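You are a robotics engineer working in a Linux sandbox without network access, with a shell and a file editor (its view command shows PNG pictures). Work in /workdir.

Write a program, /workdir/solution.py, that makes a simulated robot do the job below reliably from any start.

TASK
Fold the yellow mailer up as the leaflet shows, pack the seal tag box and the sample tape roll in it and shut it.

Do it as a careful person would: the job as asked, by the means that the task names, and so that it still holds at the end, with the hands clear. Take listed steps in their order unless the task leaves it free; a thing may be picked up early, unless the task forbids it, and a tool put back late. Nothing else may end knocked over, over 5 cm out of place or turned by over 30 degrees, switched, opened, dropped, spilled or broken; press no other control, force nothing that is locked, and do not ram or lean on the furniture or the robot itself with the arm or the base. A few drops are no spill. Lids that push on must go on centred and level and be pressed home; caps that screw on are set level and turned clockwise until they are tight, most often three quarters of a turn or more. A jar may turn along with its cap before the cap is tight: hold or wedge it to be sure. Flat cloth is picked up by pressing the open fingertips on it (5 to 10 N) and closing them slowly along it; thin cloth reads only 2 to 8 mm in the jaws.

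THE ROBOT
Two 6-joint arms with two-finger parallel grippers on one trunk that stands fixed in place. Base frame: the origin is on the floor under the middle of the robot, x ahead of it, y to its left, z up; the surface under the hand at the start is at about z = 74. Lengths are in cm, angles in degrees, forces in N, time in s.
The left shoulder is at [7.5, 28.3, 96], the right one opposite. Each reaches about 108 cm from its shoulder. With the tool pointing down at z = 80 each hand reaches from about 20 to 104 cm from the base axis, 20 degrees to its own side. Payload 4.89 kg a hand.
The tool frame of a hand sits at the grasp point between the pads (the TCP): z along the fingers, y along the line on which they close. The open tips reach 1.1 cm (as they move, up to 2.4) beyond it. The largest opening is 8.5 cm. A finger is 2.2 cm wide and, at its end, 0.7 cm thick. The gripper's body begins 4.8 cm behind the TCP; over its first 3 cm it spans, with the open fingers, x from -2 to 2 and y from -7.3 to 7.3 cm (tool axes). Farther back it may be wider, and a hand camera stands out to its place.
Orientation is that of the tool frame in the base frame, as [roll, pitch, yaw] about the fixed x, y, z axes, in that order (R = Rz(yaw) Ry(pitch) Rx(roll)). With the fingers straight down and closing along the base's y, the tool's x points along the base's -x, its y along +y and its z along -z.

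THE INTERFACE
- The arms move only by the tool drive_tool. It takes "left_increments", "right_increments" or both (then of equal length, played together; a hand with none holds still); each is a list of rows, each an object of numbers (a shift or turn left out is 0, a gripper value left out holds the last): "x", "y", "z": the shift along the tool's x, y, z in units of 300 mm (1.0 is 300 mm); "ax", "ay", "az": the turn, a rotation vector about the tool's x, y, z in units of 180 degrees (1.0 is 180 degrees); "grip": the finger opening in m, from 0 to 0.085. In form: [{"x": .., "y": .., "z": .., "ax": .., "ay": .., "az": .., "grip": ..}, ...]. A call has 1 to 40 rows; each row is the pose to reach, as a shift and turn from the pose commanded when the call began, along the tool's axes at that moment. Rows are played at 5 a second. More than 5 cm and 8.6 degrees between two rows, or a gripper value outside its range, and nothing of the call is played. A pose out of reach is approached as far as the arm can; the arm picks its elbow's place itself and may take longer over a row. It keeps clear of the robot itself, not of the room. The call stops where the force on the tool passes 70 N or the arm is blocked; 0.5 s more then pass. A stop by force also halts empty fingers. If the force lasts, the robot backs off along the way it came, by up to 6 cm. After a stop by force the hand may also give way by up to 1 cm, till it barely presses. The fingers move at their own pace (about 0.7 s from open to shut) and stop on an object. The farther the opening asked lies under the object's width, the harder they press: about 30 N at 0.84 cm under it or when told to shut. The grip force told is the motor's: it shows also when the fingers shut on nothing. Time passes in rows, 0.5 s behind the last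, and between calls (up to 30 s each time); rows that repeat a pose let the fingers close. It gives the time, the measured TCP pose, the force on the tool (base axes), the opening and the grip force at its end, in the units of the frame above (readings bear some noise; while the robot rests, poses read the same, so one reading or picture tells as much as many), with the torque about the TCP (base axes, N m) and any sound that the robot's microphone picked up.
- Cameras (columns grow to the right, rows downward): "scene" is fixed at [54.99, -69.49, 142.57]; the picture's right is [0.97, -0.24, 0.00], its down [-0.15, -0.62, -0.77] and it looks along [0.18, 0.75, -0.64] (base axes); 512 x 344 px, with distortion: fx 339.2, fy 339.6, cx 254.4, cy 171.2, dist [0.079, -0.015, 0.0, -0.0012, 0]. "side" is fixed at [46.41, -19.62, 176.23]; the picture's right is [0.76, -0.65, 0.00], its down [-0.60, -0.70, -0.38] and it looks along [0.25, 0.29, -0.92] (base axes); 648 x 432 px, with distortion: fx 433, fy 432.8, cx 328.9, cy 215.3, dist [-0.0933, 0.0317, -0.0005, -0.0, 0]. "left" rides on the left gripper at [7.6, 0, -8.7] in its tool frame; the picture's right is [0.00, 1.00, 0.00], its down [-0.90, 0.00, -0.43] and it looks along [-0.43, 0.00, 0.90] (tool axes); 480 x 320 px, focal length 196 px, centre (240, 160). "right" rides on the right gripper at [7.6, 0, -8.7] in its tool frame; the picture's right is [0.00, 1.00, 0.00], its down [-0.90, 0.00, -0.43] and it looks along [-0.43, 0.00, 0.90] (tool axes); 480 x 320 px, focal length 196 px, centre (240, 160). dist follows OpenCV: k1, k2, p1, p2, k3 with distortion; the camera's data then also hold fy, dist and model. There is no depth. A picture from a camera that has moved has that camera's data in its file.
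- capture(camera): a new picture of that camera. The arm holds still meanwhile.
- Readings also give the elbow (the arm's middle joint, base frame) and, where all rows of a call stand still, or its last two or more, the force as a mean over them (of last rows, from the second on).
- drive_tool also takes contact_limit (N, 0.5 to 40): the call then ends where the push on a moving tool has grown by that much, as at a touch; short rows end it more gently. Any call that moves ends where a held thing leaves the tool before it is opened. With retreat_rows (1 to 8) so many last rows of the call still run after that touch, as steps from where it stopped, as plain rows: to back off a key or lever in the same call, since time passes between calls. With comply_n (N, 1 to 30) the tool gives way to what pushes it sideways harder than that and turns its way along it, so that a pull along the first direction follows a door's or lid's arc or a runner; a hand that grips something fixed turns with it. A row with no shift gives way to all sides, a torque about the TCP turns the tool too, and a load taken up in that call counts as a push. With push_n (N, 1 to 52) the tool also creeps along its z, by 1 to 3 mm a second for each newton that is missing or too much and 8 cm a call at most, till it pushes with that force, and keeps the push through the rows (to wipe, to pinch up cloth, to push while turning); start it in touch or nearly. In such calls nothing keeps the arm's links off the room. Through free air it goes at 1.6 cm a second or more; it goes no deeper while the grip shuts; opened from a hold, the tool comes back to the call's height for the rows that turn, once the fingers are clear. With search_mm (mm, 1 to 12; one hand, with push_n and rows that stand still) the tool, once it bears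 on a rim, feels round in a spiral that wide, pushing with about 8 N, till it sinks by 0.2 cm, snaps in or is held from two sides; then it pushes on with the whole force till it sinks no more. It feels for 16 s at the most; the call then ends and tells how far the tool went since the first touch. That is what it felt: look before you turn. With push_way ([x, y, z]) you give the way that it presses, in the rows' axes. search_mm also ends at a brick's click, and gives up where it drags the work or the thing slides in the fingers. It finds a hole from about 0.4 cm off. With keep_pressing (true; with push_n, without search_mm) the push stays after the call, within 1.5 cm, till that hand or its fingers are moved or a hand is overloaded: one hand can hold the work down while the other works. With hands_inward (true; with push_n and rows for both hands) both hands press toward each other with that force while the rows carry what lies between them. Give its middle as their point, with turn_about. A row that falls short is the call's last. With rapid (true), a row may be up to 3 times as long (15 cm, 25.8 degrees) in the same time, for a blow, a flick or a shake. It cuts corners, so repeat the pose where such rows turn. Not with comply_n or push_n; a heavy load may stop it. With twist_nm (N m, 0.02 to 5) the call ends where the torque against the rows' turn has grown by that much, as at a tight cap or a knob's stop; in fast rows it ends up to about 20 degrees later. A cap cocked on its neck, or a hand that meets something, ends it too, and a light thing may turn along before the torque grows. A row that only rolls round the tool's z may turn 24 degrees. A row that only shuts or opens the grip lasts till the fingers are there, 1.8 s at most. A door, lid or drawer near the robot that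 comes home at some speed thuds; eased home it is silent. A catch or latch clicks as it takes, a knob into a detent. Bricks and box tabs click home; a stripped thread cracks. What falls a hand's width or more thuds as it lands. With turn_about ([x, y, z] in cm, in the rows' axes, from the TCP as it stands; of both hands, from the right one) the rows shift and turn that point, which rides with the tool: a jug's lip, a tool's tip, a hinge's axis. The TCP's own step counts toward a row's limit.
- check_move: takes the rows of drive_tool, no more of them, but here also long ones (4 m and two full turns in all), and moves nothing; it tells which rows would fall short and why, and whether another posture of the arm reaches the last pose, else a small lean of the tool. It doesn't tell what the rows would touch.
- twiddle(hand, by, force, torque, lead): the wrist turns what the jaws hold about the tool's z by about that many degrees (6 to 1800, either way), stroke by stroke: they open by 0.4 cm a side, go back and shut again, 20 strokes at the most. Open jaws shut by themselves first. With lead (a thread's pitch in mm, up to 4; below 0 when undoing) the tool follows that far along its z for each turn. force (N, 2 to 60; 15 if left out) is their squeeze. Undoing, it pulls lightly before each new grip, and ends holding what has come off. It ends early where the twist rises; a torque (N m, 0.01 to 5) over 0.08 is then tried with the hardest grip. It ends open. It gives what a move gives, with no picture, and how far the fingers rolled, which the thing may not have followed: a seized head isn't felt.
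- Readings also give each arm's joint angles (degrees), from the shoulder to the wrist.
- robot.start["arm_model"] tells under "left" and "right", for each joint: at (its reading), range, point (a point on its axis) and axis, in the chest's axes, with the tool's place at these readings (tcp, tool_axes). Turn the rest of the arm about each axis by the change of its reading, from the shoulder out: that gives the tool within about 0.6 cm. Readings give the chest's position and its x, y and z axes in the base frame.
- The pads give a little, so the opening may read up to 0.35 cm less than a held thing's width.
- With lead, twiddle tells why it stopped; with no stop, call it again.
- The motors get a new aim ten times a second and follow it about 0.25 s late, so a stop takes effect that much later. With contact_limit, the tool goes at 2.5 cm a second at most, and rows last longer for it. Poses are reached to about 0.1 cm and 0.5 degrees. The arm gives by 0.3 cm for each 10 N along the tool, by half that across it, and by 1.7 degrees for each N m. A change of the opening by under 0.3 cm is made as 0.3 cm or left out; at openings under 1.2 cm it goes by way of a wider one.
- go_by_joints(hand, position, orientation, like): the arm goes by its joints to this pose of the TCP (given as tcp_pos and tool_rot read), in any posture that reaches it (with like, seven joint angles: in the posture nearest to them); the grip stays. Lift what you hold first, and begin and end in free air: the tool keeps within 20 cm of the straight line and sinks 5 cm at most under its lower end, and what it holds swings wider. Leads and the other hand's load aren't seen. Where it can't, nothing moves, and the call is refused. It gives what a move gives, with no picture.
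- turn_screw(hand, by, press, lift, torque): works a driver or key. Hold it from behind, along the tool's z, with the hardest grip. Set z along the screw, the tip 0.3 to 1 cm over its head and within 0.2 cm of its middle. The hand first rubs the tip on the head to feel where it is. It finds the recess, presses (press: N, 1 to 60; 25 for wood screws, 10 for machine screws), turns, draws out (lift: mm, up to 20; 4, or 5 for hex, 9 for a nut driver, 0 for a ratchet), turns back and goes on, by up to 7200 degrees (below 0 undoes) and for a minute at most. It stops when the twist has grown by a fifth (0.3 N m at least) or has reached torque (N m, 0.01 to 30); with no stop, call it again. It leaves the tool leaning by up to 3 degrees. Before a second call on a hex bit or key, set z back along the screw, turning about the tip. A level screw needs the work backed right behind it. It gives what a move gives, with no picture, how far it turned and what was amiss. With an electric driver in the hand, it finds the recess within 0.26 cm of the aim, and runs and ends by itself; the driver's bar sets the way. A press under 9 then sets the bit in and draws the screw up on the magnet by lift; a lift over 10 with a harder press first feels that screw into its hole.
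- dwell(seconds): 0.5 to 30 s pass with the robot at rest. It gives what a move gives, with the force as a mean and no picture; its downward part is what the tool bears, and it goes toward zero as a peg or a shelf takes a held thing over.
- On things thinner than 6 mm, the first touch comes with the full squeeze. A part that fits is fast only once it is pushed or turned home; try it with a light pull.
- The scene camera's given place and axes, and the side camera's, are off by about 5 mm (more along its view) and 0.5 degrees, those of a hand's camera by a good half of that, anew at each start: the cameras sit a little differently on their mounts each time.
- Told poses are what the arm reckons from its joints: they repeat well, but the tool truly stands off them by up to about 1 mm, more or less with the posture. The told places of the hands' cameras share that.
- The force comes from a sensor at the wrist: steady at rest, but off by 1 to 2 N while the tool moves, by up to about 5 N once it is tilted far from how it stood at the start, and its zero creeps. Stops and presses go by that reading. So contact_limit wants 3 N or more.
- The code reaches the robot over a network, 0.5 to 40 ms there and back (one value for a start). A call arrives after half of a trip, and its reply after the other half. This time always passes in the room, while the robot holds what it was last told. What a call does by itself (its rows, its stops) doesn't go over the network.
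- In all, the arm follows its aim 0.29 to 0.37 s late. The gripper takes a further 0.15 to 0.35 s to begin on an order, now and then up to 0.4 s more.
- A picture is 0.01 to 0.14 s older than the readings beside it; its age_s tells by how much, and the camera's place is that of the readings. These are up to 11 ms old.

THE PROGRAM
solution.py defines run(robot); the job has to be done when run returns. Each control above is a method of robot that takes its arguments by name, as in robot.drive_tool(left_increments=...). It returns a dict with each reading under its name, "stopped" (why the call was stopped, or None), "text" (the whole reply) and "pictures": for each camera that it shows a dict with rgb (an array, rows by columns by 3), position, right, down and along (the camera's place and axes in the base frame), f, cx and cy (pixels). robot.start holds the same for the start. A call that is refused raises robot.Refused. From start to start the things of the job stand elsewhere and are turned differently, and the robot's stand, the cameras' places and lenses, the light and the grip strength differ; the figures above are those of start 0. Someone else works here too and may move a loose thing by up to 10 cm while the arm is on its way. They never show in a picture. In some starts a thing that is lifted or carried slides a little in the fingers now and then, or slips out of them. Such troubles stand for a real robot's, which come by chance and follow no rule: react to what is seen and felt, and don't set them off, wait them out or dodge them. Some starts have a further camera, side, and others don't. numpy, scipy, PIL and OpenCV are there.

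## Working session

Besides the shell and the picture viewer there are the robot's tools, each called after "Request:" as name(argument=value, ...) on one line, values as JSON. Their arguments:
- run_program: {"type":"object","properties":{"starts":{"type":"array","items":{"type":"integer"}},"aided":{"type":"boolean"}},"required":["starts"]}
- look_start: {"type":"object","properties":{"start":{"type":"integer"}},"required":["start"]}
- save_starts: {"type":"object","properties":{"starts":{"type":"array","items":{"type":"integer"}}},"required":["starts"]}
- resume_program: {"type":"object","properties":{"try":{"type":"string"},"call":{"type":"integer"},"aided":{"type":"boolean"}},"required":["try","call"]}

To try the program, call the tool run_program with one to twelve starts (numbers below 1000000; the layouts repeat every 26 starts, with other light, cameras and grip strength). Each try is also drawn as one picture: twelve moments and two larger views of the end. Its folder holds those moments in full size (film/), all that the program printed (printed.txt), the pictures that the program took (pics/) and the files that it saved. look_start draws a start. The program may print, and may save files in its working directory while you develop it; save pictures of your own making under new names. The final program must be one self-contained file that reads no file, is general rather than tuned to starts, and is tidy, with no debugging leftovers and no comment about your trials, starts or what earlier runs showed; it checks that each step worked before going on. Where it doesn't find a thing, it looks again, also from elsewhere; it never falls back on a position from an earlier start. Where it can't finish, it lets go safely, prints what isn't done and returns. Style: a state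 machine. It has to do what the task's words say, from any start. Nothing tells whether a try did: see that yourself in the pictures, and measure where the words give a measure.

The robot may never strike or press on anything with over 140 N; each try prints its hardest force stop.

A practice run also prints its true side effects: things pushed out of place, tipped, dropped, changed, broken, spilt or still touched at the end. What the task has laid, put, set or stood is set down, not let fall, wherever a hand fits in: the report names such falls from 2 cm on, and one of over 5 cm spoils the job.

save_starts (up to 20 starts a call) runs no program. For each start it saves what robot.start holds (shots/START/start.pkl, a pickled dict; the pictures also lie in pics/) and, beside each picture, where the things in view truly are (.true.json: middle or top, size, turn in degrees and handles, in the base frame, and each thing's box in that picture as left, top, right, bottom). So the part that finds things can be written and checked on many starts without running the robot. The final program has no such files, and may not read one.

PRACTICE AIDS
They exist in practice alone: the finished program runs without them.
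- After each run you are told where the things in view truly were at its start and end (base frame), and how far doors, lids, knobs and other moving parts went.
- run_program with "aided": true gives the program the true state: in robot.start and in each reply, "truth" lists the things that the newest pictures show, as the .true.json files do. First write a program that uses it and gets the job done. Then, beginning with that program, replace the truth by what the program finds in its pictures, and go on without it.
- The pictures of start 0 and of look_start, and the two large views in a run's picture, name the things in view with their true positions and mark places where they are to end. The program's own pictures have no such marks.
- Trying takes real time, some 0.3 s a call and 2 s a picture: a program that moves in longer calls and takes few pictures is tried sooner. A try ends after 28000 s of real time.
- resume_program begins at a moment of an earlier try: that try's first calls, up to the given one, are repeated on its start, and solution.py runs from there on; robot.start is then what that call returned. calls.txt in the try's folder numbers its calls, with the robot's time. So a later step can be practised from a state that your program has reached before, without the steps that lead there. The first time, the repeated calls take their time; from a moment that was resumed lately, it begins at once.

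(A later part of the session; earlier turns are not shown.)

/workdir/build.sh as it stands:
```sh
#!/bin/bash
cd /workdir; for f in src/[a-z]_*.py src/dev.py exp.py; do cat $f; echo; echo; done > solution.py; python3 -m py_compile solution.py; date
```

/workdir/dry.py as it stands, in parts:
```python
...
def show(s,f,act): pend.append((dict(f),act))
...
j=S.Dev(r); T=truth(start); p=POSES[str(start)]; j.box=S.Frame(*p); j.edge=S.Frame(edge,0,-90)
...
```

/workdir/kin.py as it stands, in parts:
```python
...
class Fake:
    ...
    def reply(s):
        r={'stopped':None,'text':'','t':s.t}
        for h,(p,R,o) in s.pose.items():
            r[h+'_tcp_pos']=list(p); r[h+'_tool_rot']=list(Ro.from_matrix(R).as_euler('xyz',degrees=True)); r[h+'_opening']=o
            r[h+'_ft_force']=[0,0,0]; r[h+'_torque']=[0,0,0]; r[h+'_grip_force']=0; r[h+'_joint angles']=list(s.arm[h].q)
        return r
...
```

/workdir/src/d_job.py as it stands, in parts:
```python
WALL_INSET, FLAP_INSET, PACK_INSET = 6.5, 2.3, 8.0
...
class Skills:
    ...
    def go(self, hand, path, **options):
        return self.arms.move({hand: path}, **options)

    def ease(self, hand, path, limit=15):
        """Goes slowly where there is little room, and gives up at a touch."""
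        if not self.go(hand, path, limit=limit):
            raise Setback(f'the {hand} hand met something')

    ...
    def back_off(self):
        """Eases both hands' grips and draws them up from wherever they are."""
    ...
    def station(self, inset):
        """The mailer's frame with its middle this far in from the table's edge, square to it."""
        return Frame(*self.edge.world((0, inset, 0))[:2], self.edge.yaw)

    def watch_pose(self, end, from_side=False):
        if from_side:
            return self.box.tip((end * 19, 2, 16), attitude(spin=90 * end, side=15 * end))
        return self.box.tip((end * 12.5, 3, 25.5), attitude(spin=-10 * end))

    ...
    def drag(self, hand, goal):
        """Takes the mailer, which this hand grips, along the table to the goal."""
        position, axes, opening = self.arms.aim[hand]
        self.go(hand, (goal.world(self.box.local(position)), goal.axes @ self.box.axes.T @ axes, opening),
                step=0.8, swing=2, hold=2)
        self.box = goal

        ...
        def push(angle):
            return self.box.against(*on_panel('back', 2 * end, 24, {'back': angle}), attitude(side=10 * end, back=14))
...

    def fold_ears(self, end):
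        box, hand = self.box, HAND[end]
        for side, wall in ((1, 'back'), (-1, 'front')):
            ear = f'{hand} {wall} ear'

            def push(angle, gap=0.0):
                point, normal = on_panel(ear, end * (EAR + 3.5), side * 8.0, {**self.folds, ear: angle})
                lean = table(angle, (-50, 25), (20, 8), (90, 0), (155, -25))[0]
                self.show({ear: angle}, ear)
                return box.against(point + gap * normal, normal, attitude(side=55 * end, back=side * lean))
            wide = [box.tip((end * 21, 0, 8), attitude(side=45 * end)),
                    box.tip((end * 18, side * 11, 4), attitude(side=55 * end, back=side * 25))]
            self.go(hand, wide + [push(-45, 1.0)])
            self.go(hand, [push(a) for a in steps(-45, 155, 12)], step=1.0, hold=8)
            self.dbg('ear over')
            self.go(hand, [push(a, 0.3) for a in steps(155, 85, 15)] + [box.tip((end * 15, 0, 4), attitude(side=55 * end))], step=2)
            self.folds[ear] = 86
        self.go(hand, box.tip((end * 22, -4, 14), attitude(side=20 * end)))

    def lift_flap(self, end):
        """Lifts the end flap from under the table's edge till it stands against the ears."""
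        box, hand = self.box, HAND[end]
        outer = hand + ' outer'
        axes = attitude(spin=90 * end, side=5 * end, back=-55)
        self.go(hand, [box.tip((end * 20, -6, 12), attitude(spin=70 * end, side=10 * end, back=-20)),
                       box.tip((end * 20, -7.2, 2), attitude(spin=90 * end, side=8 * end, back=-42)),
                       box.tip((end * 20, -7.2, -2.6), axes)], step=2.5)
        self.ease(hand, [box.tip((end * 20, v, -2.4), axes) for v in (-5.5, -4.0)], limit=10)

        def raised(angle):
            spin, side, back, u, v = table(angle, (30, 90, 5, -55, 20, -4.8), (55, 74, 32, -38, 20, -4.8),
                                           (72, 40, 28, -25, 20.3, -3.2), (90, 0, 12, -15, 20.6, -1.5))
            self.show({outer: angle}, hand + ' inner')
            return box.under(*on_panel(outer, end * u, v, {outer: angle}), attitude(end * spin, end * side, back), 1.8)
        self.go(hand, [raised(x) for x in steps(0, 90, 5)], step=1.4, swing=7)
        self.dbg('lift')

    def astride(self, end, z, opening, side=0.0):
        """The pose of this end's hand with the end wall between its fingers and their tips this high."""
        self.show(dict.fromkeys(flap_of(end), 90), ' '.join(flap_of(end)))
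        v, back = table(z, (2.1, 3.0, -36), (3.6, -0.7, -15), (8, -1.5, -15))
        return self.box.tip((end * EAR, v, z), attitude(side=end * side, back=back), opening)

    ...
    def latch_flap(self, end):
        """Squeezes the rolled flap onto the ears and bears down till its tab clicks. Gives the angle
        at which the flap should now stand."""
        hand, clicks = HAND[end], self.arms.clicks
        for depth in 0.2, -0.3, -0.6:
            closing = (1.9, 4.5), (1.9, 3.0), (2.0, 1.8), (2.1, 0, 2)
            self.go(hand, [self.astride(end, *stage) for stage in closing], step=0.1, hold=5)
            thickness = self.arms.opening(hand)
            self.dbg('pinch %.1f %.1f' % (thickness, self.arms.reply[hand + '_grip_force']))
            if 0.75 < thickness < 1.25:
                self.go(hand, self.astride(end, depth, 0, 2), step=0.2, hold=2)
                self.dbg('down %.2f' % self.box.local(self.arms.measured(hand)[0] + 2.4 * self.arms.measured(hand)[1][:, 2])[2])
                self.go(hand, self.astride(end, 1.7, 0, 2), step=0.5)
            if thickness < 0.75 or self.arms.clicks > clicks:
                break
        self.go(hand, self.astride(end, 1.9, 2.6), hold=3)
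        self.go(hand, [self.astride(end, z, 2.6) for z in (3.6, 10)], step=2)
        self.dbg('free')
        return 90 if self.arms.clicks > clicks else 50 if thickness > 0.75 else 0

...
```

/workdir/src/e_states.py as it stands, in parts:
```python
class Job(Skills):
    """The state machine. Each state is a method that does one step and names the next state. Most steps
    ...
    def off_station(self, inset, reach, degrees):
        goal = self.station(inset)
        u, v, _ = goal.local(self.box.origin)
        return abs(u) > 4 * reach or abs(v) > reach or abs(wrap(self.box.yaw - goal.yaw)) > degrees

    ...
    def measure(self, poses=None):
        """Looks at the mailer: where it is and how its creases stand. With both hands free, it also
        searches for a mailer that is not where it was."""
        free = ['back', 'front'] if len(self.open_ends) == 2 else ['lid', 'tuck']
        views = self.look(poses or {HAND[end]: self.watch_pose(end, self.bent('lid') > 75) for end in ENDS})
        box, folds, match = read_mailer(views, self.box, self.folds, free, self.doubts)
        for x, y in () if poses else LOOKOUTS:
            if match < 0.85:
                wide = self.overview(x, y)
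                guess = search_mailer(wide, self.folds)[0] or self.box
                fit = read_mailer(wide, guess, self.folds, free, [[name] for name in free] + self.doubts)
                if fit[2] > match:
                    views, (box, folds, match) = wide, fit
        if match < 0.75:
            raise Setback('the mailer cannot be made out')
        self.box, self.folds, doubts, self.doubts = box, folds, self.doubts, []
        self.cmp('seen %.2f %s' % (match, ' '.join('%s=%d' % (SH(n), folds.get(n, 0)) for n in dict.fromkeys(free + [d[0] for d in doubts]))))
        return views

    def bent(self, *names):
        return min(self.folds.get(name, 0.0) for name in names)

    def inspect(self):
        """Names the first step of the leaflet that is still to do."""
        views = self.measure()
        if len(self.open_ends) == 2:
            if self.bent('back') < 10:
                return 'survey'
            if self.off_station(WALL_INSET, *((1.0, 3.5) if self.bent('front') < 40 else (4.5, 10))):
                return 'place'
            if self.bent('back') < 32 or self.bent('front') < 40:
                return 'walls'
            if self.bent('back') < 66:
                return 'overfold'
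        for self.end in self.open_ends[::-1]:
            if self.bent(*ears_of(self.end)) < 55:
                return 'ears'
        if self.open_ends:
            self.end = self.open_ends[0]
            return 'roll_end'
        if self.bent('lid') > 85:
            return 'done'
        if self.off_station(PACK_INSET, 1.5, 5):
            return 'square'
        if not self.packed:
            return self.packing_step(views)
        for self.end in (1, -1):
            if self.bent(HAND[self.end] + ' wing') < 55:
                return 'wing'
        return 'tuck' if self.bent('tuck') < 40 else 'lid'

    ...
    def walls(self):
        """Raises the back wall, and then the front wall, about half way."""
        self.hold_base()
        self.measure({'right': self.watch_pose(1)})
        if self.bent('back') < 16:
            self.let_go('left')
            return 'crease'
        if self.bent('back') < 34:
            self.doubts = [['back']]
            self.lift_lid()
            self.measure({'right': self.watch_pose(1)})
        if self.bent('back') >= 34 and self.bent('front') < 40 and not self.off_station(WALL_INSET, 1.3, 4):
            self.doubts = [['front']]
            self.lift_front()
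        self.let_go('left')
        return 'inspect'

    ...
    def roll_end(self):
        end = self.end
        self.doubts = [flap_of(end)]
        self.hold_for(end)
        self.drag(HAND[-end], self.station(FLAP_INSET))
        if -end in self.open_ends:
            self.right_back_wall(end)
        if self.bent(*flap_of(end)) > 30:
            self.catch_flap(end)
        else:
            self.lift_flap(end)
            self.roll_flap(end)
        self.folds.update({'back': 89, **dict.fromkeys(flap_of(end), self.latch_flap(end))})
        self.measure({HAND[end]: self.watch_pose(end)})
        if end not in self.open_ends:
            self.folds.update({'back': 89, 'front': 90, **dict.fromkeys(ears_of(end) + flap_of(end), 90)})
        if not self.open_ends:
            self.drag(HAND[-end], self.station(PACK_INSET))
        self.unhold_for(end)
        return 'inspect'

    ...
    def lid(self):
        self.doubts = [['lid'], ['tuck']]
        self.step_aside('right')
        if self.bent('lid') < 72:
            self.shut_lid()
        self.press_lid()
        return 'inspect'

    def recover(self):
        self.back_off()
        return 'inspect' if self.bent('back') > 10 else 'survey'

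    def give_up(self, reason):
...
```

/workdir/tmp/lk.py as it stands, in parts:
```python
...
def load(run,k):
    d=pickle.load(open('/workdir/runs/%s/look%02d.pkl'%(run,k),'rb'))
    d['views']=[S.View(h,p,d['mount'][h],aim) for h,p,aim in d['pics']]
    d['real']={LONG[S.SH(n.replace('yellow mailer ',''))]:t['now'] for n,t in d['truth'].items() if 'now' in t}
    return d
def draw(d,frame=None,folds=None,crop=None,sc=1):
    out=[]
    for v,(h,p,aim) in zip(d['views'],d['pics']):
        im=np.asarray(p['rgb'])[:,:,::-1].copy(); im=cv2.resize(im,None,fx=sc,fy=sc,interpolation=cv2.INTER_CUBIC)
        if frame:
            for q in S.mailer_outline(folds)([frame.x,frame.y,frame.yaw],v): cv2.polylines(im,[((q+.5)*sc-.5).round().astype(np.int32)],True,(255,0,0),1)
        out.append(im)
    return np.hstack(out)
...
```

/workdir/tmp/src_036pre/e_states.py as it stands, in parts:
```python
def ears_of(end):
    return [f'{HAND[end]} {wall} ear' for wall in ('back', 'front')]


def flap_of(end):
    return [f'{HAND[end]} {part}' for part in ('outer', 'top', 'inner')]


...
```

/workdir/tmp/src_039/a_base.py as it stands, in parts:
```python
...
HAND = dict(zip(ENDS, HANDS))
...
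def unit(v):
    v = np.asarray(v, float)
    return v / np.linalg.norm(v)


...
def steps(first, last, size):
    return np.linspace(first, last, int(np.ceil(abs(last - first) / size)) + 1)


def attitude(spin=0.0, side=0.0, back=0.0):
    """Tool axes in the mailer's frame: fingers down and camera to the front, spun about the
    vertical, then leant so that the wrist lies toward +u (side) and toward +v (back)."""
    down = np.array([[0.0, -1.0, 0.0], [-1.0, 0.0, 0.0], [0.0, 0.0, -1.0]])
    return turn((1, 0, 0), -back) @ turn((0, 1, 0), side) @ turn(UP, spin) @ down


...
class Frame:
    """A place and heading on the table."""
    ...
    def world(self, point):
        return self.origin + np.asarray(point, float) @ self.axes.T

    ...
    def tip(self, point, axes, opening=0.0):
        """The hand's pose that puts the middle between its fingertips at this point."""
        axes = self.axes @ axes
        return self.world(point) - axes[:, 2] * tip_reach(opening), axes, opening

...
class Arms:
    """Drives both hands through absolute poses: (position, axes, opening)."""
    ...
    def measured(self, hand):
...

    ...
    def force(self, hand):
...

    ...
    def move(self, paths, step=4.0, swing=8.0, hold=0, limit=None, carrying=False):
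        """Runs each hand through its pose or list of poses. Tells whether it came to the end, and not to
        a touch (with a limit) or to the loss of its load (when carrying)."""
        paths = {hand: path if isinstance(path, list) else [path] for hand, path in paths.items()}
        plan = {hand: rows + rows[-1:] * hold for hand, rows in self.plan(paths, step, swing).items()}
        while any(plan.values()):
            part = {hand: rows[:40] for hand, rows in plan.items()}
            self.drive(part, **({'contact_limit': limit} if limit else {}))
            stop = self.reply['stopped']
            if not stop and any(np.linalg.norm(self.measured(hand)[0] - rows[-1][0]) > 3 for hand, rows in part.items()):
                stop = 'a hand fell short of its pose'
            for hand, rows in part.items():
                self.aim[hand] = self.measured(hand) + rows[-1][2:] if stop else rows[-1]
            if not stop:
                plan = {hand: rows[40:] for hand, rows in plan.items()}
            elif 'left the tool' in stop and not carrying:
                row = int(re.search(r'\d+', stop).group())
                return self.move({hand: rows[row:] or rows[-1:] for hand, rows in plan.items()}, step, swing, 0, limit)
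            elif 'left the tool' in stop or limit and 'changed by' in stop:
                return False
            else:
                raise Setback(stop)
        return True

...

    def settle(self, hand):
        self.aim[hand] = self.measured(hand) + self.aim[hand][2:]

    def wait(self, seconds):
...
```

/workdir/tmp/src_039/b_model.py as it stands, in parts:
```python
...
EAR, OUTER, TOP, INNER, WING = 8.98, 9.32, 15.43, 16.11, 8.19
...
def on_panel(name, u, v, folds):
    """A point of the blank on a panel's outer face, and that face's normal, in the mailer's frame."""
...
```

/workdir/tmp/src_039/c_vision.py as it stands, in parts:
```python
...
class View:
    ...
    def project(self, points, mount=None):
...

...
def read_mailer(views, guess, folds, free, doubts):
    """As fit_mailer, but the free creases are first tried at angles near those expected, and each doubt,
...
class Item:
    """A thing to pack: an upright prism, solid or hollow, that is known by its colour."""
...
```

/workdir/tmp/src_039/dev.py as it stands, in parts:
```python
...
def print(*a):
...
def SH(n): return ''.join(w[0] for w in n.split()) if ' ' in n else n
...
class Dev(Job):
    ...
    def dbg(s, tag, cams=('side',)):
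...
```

```bash
cd /workdir && cat > tmp/t3.py <<'E'
import sys; sys.path[:0]=['/workdir/tmp']
from lk import *
from scipy.spatial.transform import Rotation as Ro
run=sys.argv[1]
for k in range(1,60):
    try: d=pickle.load(open('/workdir/runs/%s/look%02d.pkl'%(run,k),'rb'))
    except: continue
    out=[]
    for h,p,aim in d['pics']:
        P,R,o=aim[h]; e=np.array(p['position'])-(P+R@[7.6,0,-8.7]); a=np.degrees(np.arccos(np.clip(np.array(p['right'])@R[:,1],-1,1))); b=np.degrees(np.arccos(np.clip(np.array(p['along'])@R@S.unit([-.43,0,.9]),-1,1)))
        out.append('%s %.2f %.1f'%(h[0],np.linalg.norm(e),max(a,b)))
    print(k,d['state'][:5],*out,end=' | ')
E
python3 tmp/t3.py 039_start1; echo; python3 tmp/t3.py 039_start4; echo; grep -h 'joints allow' runs/03*/log.txt | head -3; ./lg 039_start1 110 | awk '/== roll_end/{p=1} /== square/{p=0} p' | grep -v -e pinched -e upright -e 'back ' | cut -c1-100
```

```text
1 surve l 0.14 0.0 r 0.12 0.0 | 2 park r 0.13 0.0 | 3 surve l 0.14 0.0 r 0.15 0.5 | 4 park r 0.11 0.5 | 5 surve l 0.16 0.0 r 0.10 0.0 | 6 surve l 0.15 0.7 r 0.13 0.0 | 7 surve l 0.14 0.0 r 0.12 0.0 | 8 calib l 0.13 0.0 r 0.13 0.7 | 9 calib l 0.09 0.4 r 0.14 0.0 | 10 calib l 0.07 0.6 r 0.14 0.4 | 11 walls r 0.14 0.3 | 12 walls r 0.10 0.2 | 13 inspe l 1.53 0.5 r 0.16 0.7 | 14 inspe l 0.15 0.6 r 0.15 0.8 | 15 ears l 0.14 0.3 | 16 inspe l 0.12 0.5 r 0.13 0.7 | 17 ears r 0.21 0.0 | 18 inspe l 0.14 0.4 r 0.08 0.0 | 19 roll_ r 3.45 4.9 | 20 inspe l 0.15 0.6 r 3.46 4.8 | 21 inspe l 0.29 0.9 r 2.09 2.3 | 22 inspe l 0.10 0.7 r 0.21 0.5 | 23 roll_ l 3.48 5.1 | 24 inspe l 3.53 5.0 r 0.20 0.2 | 25 inspe l 2.26 2.4 r 0.04 0.2 | 26 inspe l 2.41 2.6 r 0.10 0.8 | 27 pack r 0.11 0.6 | 28 inspe l 2.47 2.5 r 0.10 0.0 | 29 inspe l 2.46 2.4 r 0.05 0.4 | 30 inspe l 0.35 0.0 r 0.10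 0.5 | 31 pack l 0.19 0.5 | 32 inspe l 0.08 0.6 r 0.18 0.5 | 33 inspe l 0.10 0.4 r 0.20 0.7 | 34 inspe l 0.12 0.8 r 0.14 0.5 | 35 inspe l 0.02 0.5 r 0.16 0.8 | 36 inspe l 0.08 0.6 r 0.09 0.3 | 37 inspe l 0.03 0.4 r 0.09 0.5 | 38 inspe l 0.09 0.1 r 0.04 0.5 | 
1 surve l 0.07 0.6 r 0.05 0.0 | 2 park l 0.08 0.4 | 3 surve l 0.02 0.4 r 0.06 0.2 | 4 park l 0.04 0.5 | 5 surve l 0.09 0.1 r 0.06 0.0 | 6 surve l 0.05 0.6 r 0.07 0.3 | 7 surve l 0.09 0.0 r 0.08 0.0 | 8 surve l 0.07 0.2 r 0.08 0.0 | 9 surve l 0.06 0.0 r 0.13 0.5 | 10 calib l 0.05 0.6 r 0.13 0.5 | 11 calib l 0.08 0.2 r 0.07 0.4 | 12 calib l 0.06 0.6 r 0.06 0.3 | 13 walls r 0.13 0.6 | 14 walls r 0.05 0.8 | 15 inspe l 1.66 0.6 r 0.09 0.5 | 16 inspe l 0.07 0.4 r 0.11 0.4 | 17 ears l 0.06 0.4 | 18 inspe l 0.06 0.6 r 0.20 0.6 | 19 ears r 0.18 0.7 | 20 inspe l 0.04 0.0 r 0.18 0.0 | 21 roll_ r 0.18 0.3 | 22 inspe l 0.08 0.3 r 0.21 0.5 | 23 roll_ l 0.11 0.7 | 24 inspe l 0.08 0.4 r 0.15 0.2 | 25 pack r 0.09 0.0 | 26 inspe l 0.07 0.4 r 0.18 0.6 | 27 inspe l 0.04 0.4 r 0.14 0.4 | 28 pack l 0.07 0.0 | 29 inspe l 0.12 0.7 r 0.06 0.0 | 30 inspe l 0.13 0.0 r 0.08 0.5 | 31 inspe l 0.13 0.4 r 0.13 0.6 | 32 inspe l 0.14 0.3 r 0.11 0.6 | 33 inspe l 0.11 0.5 r 0.14 0.6 | 
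right joints allow a 
right joints allow a
right joints allow a turn about
== roll_end 1 t=330 c=151
 lift d[ 0.1 -0.01] -0.2 bw=86 row=19 L[-1 -1 2] R [-1 -1 -2]
 in d[ 0.1 -0.01] -0.2 L[-1 -1 2] R [ 1 -1 -2]
 pinch 0.3 35.0 d[-0.1 -0.01] 0.2 rbe=89 L[-4 -2 3] R [ 4 1 -2]
 free d[ 0.1 -0.01] -0.2 rbe=81 L[-1 0 2] R [-0 -1 -2]
*19 seen 0.96 back=87 front=89 ro=0 (55.9 0.1 -90.4) d[ 0.23 -0.11] 0.2 bw=87 fw=91 lbe=78 lfe=84 lw
*20 seen 0.94 back=84 front=48 (56.0 0.2 -90.5) d[ 0.1 -0.09] 0.1 bw=85 lbe=78 lfe=84 rbe=81 rfe=83 
== roll_end 1 t=400 c=184
 lift d[ 0.12 -0.03] 0.0 bw=86 rbe=89 rfe=89 riw=5 row=88 rwt=5 L[-1 0 2] R [ 0 0 -3]
 in d[ 0.18 -0.03] 0.0 riw=44 rwt=98 L[0 0 1] R [-2 -2 -0]
 pinch 1.0 38.4 d[-0 -0.09] 0.2 riw=109 rwt=71 L[-3 -4 4] R [ 3 3 -6]
 down 2.95 d[-0.04 -0.11] 0.4 L[-3 -3 2] R [ 5 3 34]
 pinch 1.0 40.1 d[-0.04 -0.03] 0.6 riw=103 rwt=77 L[-3 -3 3] R [ 3 3 -2]
 # heard: click
roll_end: a hand fell short of its pose
== recover t=467 c=210
*21 seen 0.96 back=88 front=91 ro=85 (55.7 0.2 -88.9) d[0.21 0.05] 0.1 bw=89 lbe=78 lfe=84 rbe=89 rf
== roll_end -1 t=485 c=218
 STOP row 2 (right hand): the force on the tool changed by as much as was asked; the commanded 
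roll_end: the right hand met something
== recover t=491 c=220
*22 seen 0.96 lid=0 tuck=0 lo=0 (55.7 0.3 -91.0) d[0.21 0.05] -0.1 bw=89 lbe=78 lfe=84 rbe=89 rfe=89
== roll_end -1 t=500 c=227
 lift d[-0.01 0.08] -0.1 bw=88 riw=92 rwt=89 L[-1 -0 0] R [-1 0 -2]
 in d[-0.04 0.03] 0.1 low=13 L[-1 0 1] R [-1 0 -2]
 pinch 0.3 34.6 d[0.02 0.07] 0.0 lbe=89 L[-3 1 1] R [ 3 -0 1]
 free d[-0.03 0.01] 0.4 lbe=78 L[-1 0 0] R [ 0 -0 -1]
*23 seen 0.97 lid=-1 tuck=0 lo=0 (56.0 0.3 -89.7) d[ 0.29 -0.12] 0.0 bw=88 fw=89 lfe=85 rbe=89 rfe=8
*24 seen 0.94 lid=-2 tuck=2 (55.9 0.5 -89.9) d[0.29 0.05] 0.2 bw=88 lbe=78 lfe=85 rbe=89 rfe=89 riw=
== roll_end -1 t=548 c=252
 lift d[-0.07 0.06] -0.0 lfe=89 liw=5 low=87 lwt=5 L[-2 -0 1] R [ 0 -0 -1]
 in d[-0.07 0.08] 0.3 lbe=89 liw=45 low=89 lwt=98 L[-0 -1 2] R [-1 1 -1]
 pinch 1.0 39.9 d[0.03 0.06] -0.0 t1 liw=109 lwt=71 L[-1 3 -2] R [ 1 -4 2]
 down 2.87 d[0.08 0.01] -0.2 t1 liw=107 lwt=73 L[-5 2 37] R [ 2 -2 1]
 pinch 1.0 39.5 d[0.05 0.06] -0.1 liw=104 lwt=77 L[-3 2 1] R [ 2 -2 1]
 # heard: click
roll_end: a hand fell short of its pose
== recover t=596 c=271
*25 seen 0.96 lid=-1 tuck=1 lo=90 (55.8 0.4 -90.3) d[0.25 0.12] 0.3 lbe=89 lfe=89 liw=91 low=90 lwt=
```

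```bash
cd /workdir
cat > tmp/t2.py <<'E'
import sys; sys.path[:0]=['/workdir/tmp']
from lk import *
rows=[]
for a in sys.argv[1:]:
    run,k=a.split(':'); d=load(run,int(k))
    free=['back','front'] if len(d['open_ends'])==2 else ['lid','tuck']
    box,folds,m=S.read_mailer(d['views'],S.Frame(*d['box']),d['folds'],free,d['doubts'])
    print(a,'%.2f'%m,{S.SH(n):(round(d['folds'].get(n,0)),round(folds.get(n,0)),round(d['real'].get(n,-99))) for n in free+[x[0] for x in d['doubts']]})
    im=draw(d,box,folds,sc=2); n=len(d['views']); out=[]
    for i,v in enumerate(d['views']):
        c=(v.project(box.world([0,0,3]))*2).astype(int); x=np.clip(c[0]-240,0,480); y=np.clip(c[1]-150,0,340); out.append(im[y:y+300,960*i+x:960*i+x+480])
    rows.append(np.hstack(out+[out[0]*0]*(2-n)))
cv2.imwrite('/workdir/tmp/a.png',np.vstack(rows))
E
python3 tmp/t2.py 039_start1:36 039_start12:26
```

```text
039_start1:36 0.93 {'lid': (90, 73, 91), 'tuck': (90, 88, -99)}
039_start12:26 0.96 {'lid': (90, 84, 91), 'tuck': (90, 90, -99)}
```

View /workdir/tmp/a.png

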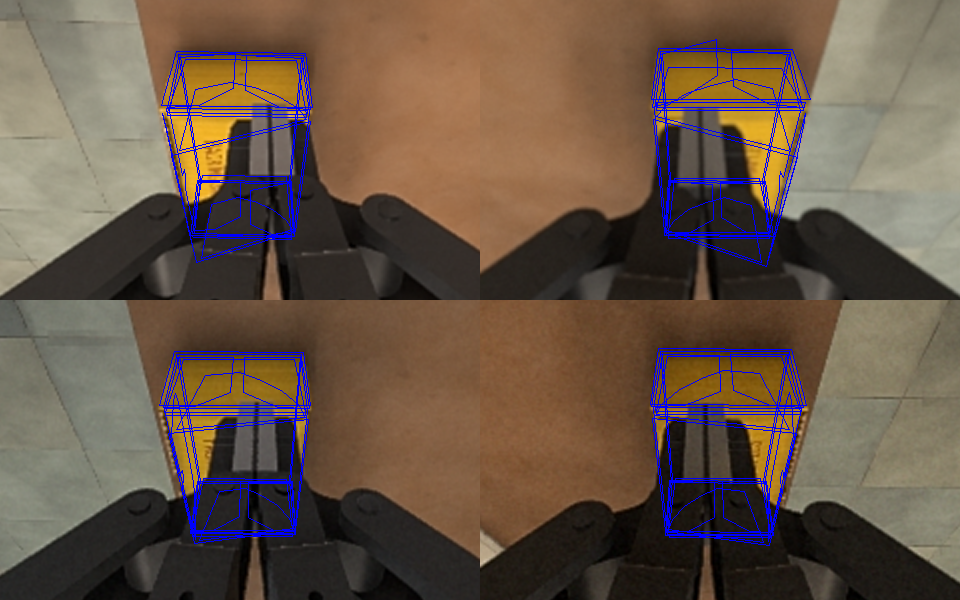

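```bash
cd /workdir && python3 - <<'E'
s=open('src/a_base.py').read()
old=s[s.index("            stop = self.reply['stopped']"):s.index("            if not stop:\n                plan")]
new='''            stop = self.reply['stopped']
            for hand, rows in part.items():
                self.aim[hand] = rows[-1]
                astray = np.linalg.norm(self.measured(hand)[0] - rows[-1][0])
                if astray > 3:
                    stop = stop or f'the {hand} hand fell short of its pose'
                if self.reply['stopped'] or astray > 0.6 and np.linalg.norm(self.force(hand)) < 7:
                    self.dbg(hand, astray)
                    self.settle(hand)
'''
s=s.replace(old,new)
s=s.replace('''    def settle(self, hand):
''','''    def settle(self, hand):
        """Takes the measured pose for the commanded one, as the robot does where a hand is stopped."""
''')
open('src/a_base.py','w').write(s)
s=open('src/dev.py').read()
s+='''
Arms.dbg=lambda s,h,a: s.reply['stopped'] or print('   # resync',h,'%.1f'%a)
'''
open('src/dev.py','w').write(s)

s=open('src/d_job.py').read()
s=s.replace("return self.box.tip((end * 19, 2, 16), attitude(spin=90 * end, side=15 * end))","return self.box.tip((end * 20, 4, 17), attitude(spin=95 * end, side=45 * end))")
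s=s.replace('''    def ease(self, hand, path, limit=15):
        """Goes slowly where there is little room, and gives up at a touch."""
        if not self.go(hand, path, limit=limit):''','''    def ease(self, hand, path, limit=15, hold=0):
        """Goes slowly where there is little room, and gives up at a touch."""
        if not self.go(hand, path, limit=limit, hold=hold):''')
s=s.replace('''    def fold_ears(self, end):
''','''    def fold_ears(self, end):
        """Overfolds both ears with a fingertip. The back ear is pushed low and a little upward: pushed
        level, it tips its wall forward and digs into the flap."""
''')
s=s.replace("on_panel(ear, end * (EAR + 3.5), side * 8.0, {**self.folds, ear: angle})","on_panel(ear, end * (EAR + 3.7), side * 7.4, {'back': 81, 'front': 91, ear: angle})")
s=s.replace("self.show({ear: angle}, ear)","self.show({ear: angle, 'back': 85}, ear)")
s=s.replace("self.go(hand, [push(a) for a in steps(-45, 155, 12)], step=1.0, hold=8)","self.ease(hand, [push(a) for a in steps(-45, 155, 12)], limit=14, hold=8)")
s=s.replace('''        axes = attitude(spin=90 * end, side=5 * end, back=-55)
        self.go(hand, [box.tip((end * 20, -6, 12), attitude(spin=70 * end, side=10 * end, back=-20)),
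                       box.tip((end * 20, -7.2, 2), attitude(spin=90 * end, side=8 * end, back=-42)),
                       box.tip((end * 20, -7.2, -2.6), axes)], step=2.5)
        self.ease(hand, [box.tip((end * 20, v, -2.4), axes) for v in (-5.5, -4.0)], limit=10)''','''        axes = attitude(spin=90 * end, side=10 * end, back=-47)
        self.go(hand, [box.tip((end * 20, -6, 12), attitude(spin=70 * end, side=10 * end, back=-20)),
                       box.tip((end * 20, -6.5, 2), attitude(spin=90 * end, side=10 * end, back=-38))], step=2.5)
        self.ease(hand, [box.tip((end * 20, v, z), axes) for v, z in ((-6.3, -1.2), (-5.2, -2.2), (-4, -2.2))], limit=10)''')
s=s.replace("(30, 90, 5, -55, 20, -4.8), (55, 74, 32, -38, 20, -4.8)","(30, 90, 10, -47, 20, -4.8), (55, 74, 32, -38, 20, -4.8)")
s=s.replace("attitude(end * spin, end * side, back), 1.8)","attitude(end * spin, end * side, back), 1.9)")
s=s.replace("""        for depth in 0.2, -0.3, -0.6:
            closing = (1.9, 4.5), (1.9, 3.0), (2.0, 1.8), (2.1, 0, 2)
""","""        for squeeze, depth in (0.4, -0.1), (0.0, -0.5), (0.4, -0.8):
            closing = (1.9, 4.5), (1.9, 3.0), (2.0, 1.8), (2.1, squeeze, 2)
""").replace("self.astride(end, depth, 0, 2)","self.astride(end, depth, squeeze, 2)").replace("self.astride(end, 1.7, 0, 2)","self.astride(end, 1.7, squeeze, 2)").replace("self.go(hand, self.astride(end, depth, squeeze, 2), step=0.2, hold=2)","self.go(hand, self.astride(end, depth, squeeze, 2), step=0.2, hold=4)")
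open('src/d_job.py','w').write(s)

s=open('src/e_states.py').read()
s=s.replace("""            if self.off_station(WALL_INSET, *((1.0, 3.5) if self.bent('front') < 40 else (4.5, 10))):
                return 'place'
            if self.bent('back') < 32 or self.bent('front') < 40:
                return 'walls'
""","""            if self.bent('back', 'front') < 32:
                return 'place' if self.off_station(WALL_INSET, 1.0, 3.5) else 'walls'
            if self.off_station(WALL_INSET, 6, 12):
                return 'place'
""")
s=s.replace("if self.bent('back') >= 34 and self.bent('front') < 40 and not","if self.bent('back') >= 32 > self.bent('front') and not").replace("if self.bent('back') < 34:","if self.bent('back') < 32:")
s=s.replace("""        if not self.open_ends:
            self.drag(HAND[-end]""","""        elif self.bent(*flap_of(end)) < 8:
            self.folds.update(dict.fromkeys(ears_of(end), 50))
        if not self.open_ends:
            self.drag(HAND[-end]""")
s=s.replace("if self.bent('lid') > 85:","if self.bent('lid') > 84:").replace("if self.bent('lid') < 72:","if self.bent('lid') < 62:")
s=s.replace("""        self.back_off()
        return 'inspect' if""","""        self.back_off()
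        self.doubts = [[name] for name in self.loose_creases()] + self.doubts
        return 'inspect' if""")
s=s.replace("""        free = ['back', 'front'] if len(self.open_ends) == 2 else ['lid', 'tuck']
""","""        free = self.loose_creases()
""")
s=s.replace("""    def bent(self, *names):""","""    def loose_creases(self):
        return ['back', 'front'] if len(self.open_ends) == 2 else ['lid', 'tuck']

    def bent(self, *names):""")
open('src/e_states.py','w').write(s)

s=open('src/x_check.txt').read()
old=s[s.index('def check_all'):]
new='''def check_all(real,edge):
    global read_mailer
    print('EDGE',edge)
    r=Checker(real); j=Dev(r); r.job=j; j.edge=Frame(edge,0,-90); j.box=j.station(6.5); j.dbg=j.cmp=lambda *a,**k:None
    j.look=lambda poses:(j.arms.move(poses),[])[1]; j.has_grip=lambda it:True; j.pinch=lambda h,p,*a:j.go(h,p)
    read_mailer=lambda v,f,fo,*a:(f,fo,1); Item.find=lambda s,*a,**k:s.frame; tries=[0]
    def latch(e): j.arms.opening=lambda h:1.0; Job.latch_flap(j,e); del j.arms.opening; tries[0]+=1; return 50 if tries[0]%2 else 90
    def carry(it,stages): it.frame=stages[-1][0]; return Job.carry(j,it,stages)
    def nudge(it,g): Job.nudge(j,it,g); it.frame=Frame(*j.box.world((g,0,0))[:2],-90)
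    j.latch_flap=latch; j.carry=carry; j.nudge=nudge
    for it,y in zip(j.items,(-35,36)): it.frame=Frame(edge+12,y,-90); it.score=1
    st='crease'
    while st!='done': j.state=st; st=getattr(j,st)()
def _first(s):
    for edge in (52.6,64.5): check_all(s.arms,edge)
    return 'done'
Dev.first_state=_first
'''
open('src/x_check.txt','w').write(s.replace(old,new).replace("            if s.n==1: print(t[:300])\n",""))
E
: > exp.py; ./build.sh; python3 dry.py 0 crease | grep -v -e crease -e walls -e overfold -e 'body:...._inner' -e 'body:....._inner'; cp src/x_check.txt exp.py; ./build.sh
```

```text
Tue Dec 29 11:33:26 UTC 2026
  -- tuck tuck over hands=2.2  
  -- tuck end hands=2.2  
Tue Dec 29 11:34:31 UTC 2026
```

Request:
run_program(starts=[0], aided=true)

```text
start 0: the program crashed; ended at 0 s after 0 calls; force stops 0; side effects: none; picture: runs/040_start0/film.png
truly, at the start (base frame, cm): yellow mailer middle [67.0, 7.3, 74.1], turned -107.0 degrees; seal tag box middle [75.3, 41.8, 74.8], turned -149.0 degrees; yellow mailer inside top [67.4, 7.2, 74.3], turned -107.0 degrees; sample tape roll middle [71.8, -32.8, 74.9], turned -80.0 degrees; yellow mailer right inner wall middle [61.6, -11.0, 74.1], turned to -0.0 degrees (shut 90.0, open 0.0); yellow mailer right wall top middle [62.5, -7.8, 74.1], turned to -0.0 degrees (shut 90.0, open 0.0); yellow mailer right front ear middle [56.1, -1.2, 74.1], turned to -0.0 degrees (shut 90.0, open 0.0); yellow mailer right outer wall middle [63.5, -4.6, 74.1], turned to -0.0 degrees (shut 90.0, open 0.0); yellow mailer left front ear middle [62.5, 20.4, 74.1], turned to -0.0 degrees (shut 90.0, open 0.0); yellow mailer right back ear middle [71.6, -5.7, 74.1], turned to 0.0 degrees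 (shut 90.0, open 0.0); yellow mailer left inner wall middle [72.5, 25.6, 74.1], turned to -0.0 degrees (shut 90.0, open 0.0); yellow mailer left wall top middle [71.5, 22.5, 74.1], turned to -0.0 degrees (shut 90.0, open 0.0); yellow mailer left outer wall middle [70.6, 19.2, 74.1], turned to -0.0 degrees (shut 90.0, open 0.0); yellow mailer front wall middle [59.2, 9.7, 74.1], turned to 0.0 degrees (shut 90.0, open 0.0); yellow mailer right lid wing middle [79.7, -7.3, 74.1], turned to 0.0 degrees (shut 90.0, open 0.0); yellow mailer back wall middle [74.9, 5.0, 74.1], turned to -0.0 degrees (shut 90.0, open 0.0)
truly, at the end (base frame, cm): yellow mailer middle [67.0, 7.3, 74.1], turned -107.0 degrees; seal tag box middle [75.3, 41.8, 74.8], turned -149.0 degrees; yellow mailer inside top [67.4, 7.2, 74.3], turned -107.0 degrees; sample tape roll middle [71.8, -32.8, 74.9], turned -80.0 degrees; yellow mailer right inner wall middle [61.6, -11.0, 74.1], turned to -0.0 degrees (shut 90.0, open 0.0); yellow mailer right wall top middle [62.5, -7.8, 74.1], turned to -0.0 degrees (shut 90.0, open 0.0); yellow mailer right front ear middle [56.1, -1.2, 74.1], turned to -0.0 degrees (shut 90.0, open 0.0); yellow mailer right outer wall middle [63.5, -4.6, 74.1], turned to -0.0 degrees (shut 90.0, open 0.0); yellow mailer left front ear middle [62.5, 20.4, 74.1], turned to -0.0 degrees (shut 90.0, open 0.0); yellow mailer right back ear middle [71.6, -5.7, 74.1], turned to 0.0 degrees (shut 90.0, open 0.0); yellow mailer left inner wall middle [72.5, 25.6, 74.1], turned to -0.0 degrees (shut 90.0, open 0.0); yellow mailer left wall top middle [71.5, 22.5, 74.1], turned to -0.0 degrees (shut 90.0, open 0.0); yellow mailer left outer wall middle [70.6, 19.2, 74.1], turned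 to -0.0 degrees (shut 90.0, open 0.0); yellow mailer front wall middle [59.2, 9.7, 74.1], turned to 0.0 degrees (shut 90.0, open 0.0); yellow mailer right lid wing middle [79.7, -7.3, 74.1], turned to 0.0 degrees (shut 90.0, open 0.0); yellow mailer back wall middle [74.9, 5.0, 74.1], turned to -0.0 degrees (shut 90.0, open 0.0)
truly, parts that move: yellow mailer right inner wall turns from 90 (shut) to 0 (open) degrees: -0 at the start, -0 to -0 on the way, -0 at the end; yellow mailer right wall top turns from 90 (shut) to 0 (open) degrees: -0 at the start, -0 to -0 on the way, -0 at the end; yellow mailer right front ear turns from 90 (shut) to 0 (open) degrees: -0 at the start, -0 to -0 on the way, -0 at the end; yellow mailer right outer wall turns from 90 (shut) to 0 (open) degrees: -0 at the start, -0 to -0 on the way, -0 at the end; yellow mailer left front ear turns from 90 (shut) to 0 (open) degrees: -0 at the start, -0 to -0 on the way, -0 at the end; yellow mailer right back ear turns from 90 (shut) to 0 (open) degrees: 0 at the start, 0 to 0 on the way, 0 at the end; yellow mailer left inner wall turns from 90 (shut) to 0 (open) degrees: -0 at the start, -0 to -0 on the way, -0 at the end; yellow mailer left wall top turns from 90 (shut) to 0 (open) degrees: -0 at the start, -0 to -0 on the way, -0 at the end
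Traceback (most recent call last):
  File "solution.py", line 1336, in run
    job = Dev(robot); state = job.first_state()
                              ~~~~~~~~~~~~~~~^^
  File "solution.py", line 1469, in _first
    for edge in (52.6,64.5): check_all(s.arms,edge)
                             ~~~~~~~~~^^^^^^^^^^^^^
  File "solution.py", line 1458, in check_all
    r=Checker(real); j=Dev(r); r.job=j; j.edge=Frame(edge,0,-90); j.box=j.station(6.5); j.dbg=j.cmp=lambda *a,**k:None
                       ~~~^^^
  File "solution.py", line 1364, in __init__
    robot=Counting(robot); super().__init__(robot); s.robot=robot; s.pics=[]; s.truth={}; s.aided='truth' in robot.start
  File "solution.py", line 1423, in __init__
    def __init__(s,r): s.r=r; s.start=r.start; s.Refused=r.Refused
                                                         ^^^^^^^^^
AttributeError: 'Checker' object has no attribute 'Refused'
```

```bash
cd /workdir; ls; cat build.sh; cat src/x_check.txt; wc -l src/*.py
```

```text
__pycache__
build.sh
dry.py
exp.py
kin.py
kin_hull.py
lg
lgs
lib0.py
mkres.py
mont.py
pics
runs
shots
solution.py
src
start0
tmp
vis0.py
#!/bin/bash
cd /workdir; for f in src/[a-z]_*.py src/dev.py exp.py; do cat $f; echo; echo; done > solution.py; python3 -m py_compile solution.py; date
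class Checker:
    """virtual robot: asks the real one by check_move"""
    def __init__(s,real):
        s.real=real; s.start={k:v for k,v in real.reply.items() if k not in('truth','pictures')}; s.pose=dict(real.aim); s.t=0; s.tag=''; s.n=0
    def reply(s):
        r={'stopped':None,'text':'','t':s.t}
        for h,(p,R,o) in s.pose.items():
            r[h+'_tcp_pos']=list(p); r[h+'_tool_rot']=list(Rotation.from_matrix(R).as_euler('xyz',degrees=True)); r[h+'_opening']=o; r[h+'_ft_force']=[0,0,0]; r[h+'_grip_force']=0
        return r
    def dwell(s,seconds): return s.reply()
    def drive_tool(s,left_increments=None,right_increments=None,**k):
        for h,rr in (('left',left_increments),('right',right_increments)):
            if not rr: continue
            p,R,o=s.pose[h]
            P=[(p+R@np.array([r['x'],r['y'],r['z']])*30,R@Rotation.from_rotvec(np.pi*np.array([r['ax'],r['ay'],r['az']])).as_matrix(),r['grip']*100) for r in rr]
            s.pose[h]=P[-1]
            if np.linalg.norm(P[-1][0]-p)<2 and len(P)<12: continue
            P=P[::-1][::2][::-1]; a=to_numbers(s.real.aim[h]); b=to_numbers(P[0]); P=[to_pose(a+(b-a)*t) for t in (.25,.5,.75)]+P
            r=s.real.robot.check_move(**{h+'_increments':s.real.rows(h,P)}); t=r['text']; s.n+=1
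            if 'short by' in t:
                import re; m=re.findall(r'row (\d+): ([^;]*); short by ([\d.]+)',t); w=max(m,key=lambda e:float(e[2])); q=P[int(w[0])-1]
                print('  !',s.job.state,h,len(m),w[1][:30],w[2],s.job.box.local(q[0]+q[1][:,2]*2.4).round(),to_numbers(q)[3:7].round())
        return s.reply()
def check_all(real,edge):
    global read_mailer
    print('EDGE',edge)
    r=Checker(real); j=Dev(r); r.job=j; j.edge=Frame(edge,0,-90); j.box=j.station(6.5); j.dbg=j.cmp=lambda *a,**k:None
    j.look=lambda poses:(j.arms.move(poses),[])[1]; j.has_grip=lambda it:True; j.pinch=lambda h,p,*a:j.go(h,p)
    read_mailer=lambda v,f,fo,*a:(f,fo,1); Item.find=lambda s,*a,**k:s.frame; tries=[0]
    def latch(e): j.arms.opening=lambda h:1.0; Job.latch_flap(j,e); del j.arms.opening; tries[0]+=1; return 50 if tries[0]%2 else 90
    def carry(it,stages): it.frame=stages[-1][0]; return Job.carry(j,it,stages)
    def nudge(it,g): Job.nudge(j,it,g); it.frame=Frame(*j.box.world((g,0,0))[:2],-90)
    j.latch_flap=latch; j.carry=carry; j.nudge=nudge
    for it,y in zip(j.items,(-35,36)): it.frame=Frame(edge+12,y,-90); it.score=1
    st='crease'
    while st!='done': j.state=st; st=getattr(j,st)()
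def _first(s):
    for edge in (52.6,64.5): check_all(s.arms,edge)
    return 'done'
Dev.first_state=_first
  211 src/a_base.py
   66 src/b_model.py
  295 src/c_vision.py
  457 src/d_job.py
   77 src/dev.py
  313 src/e_states.py
 1419 total
```

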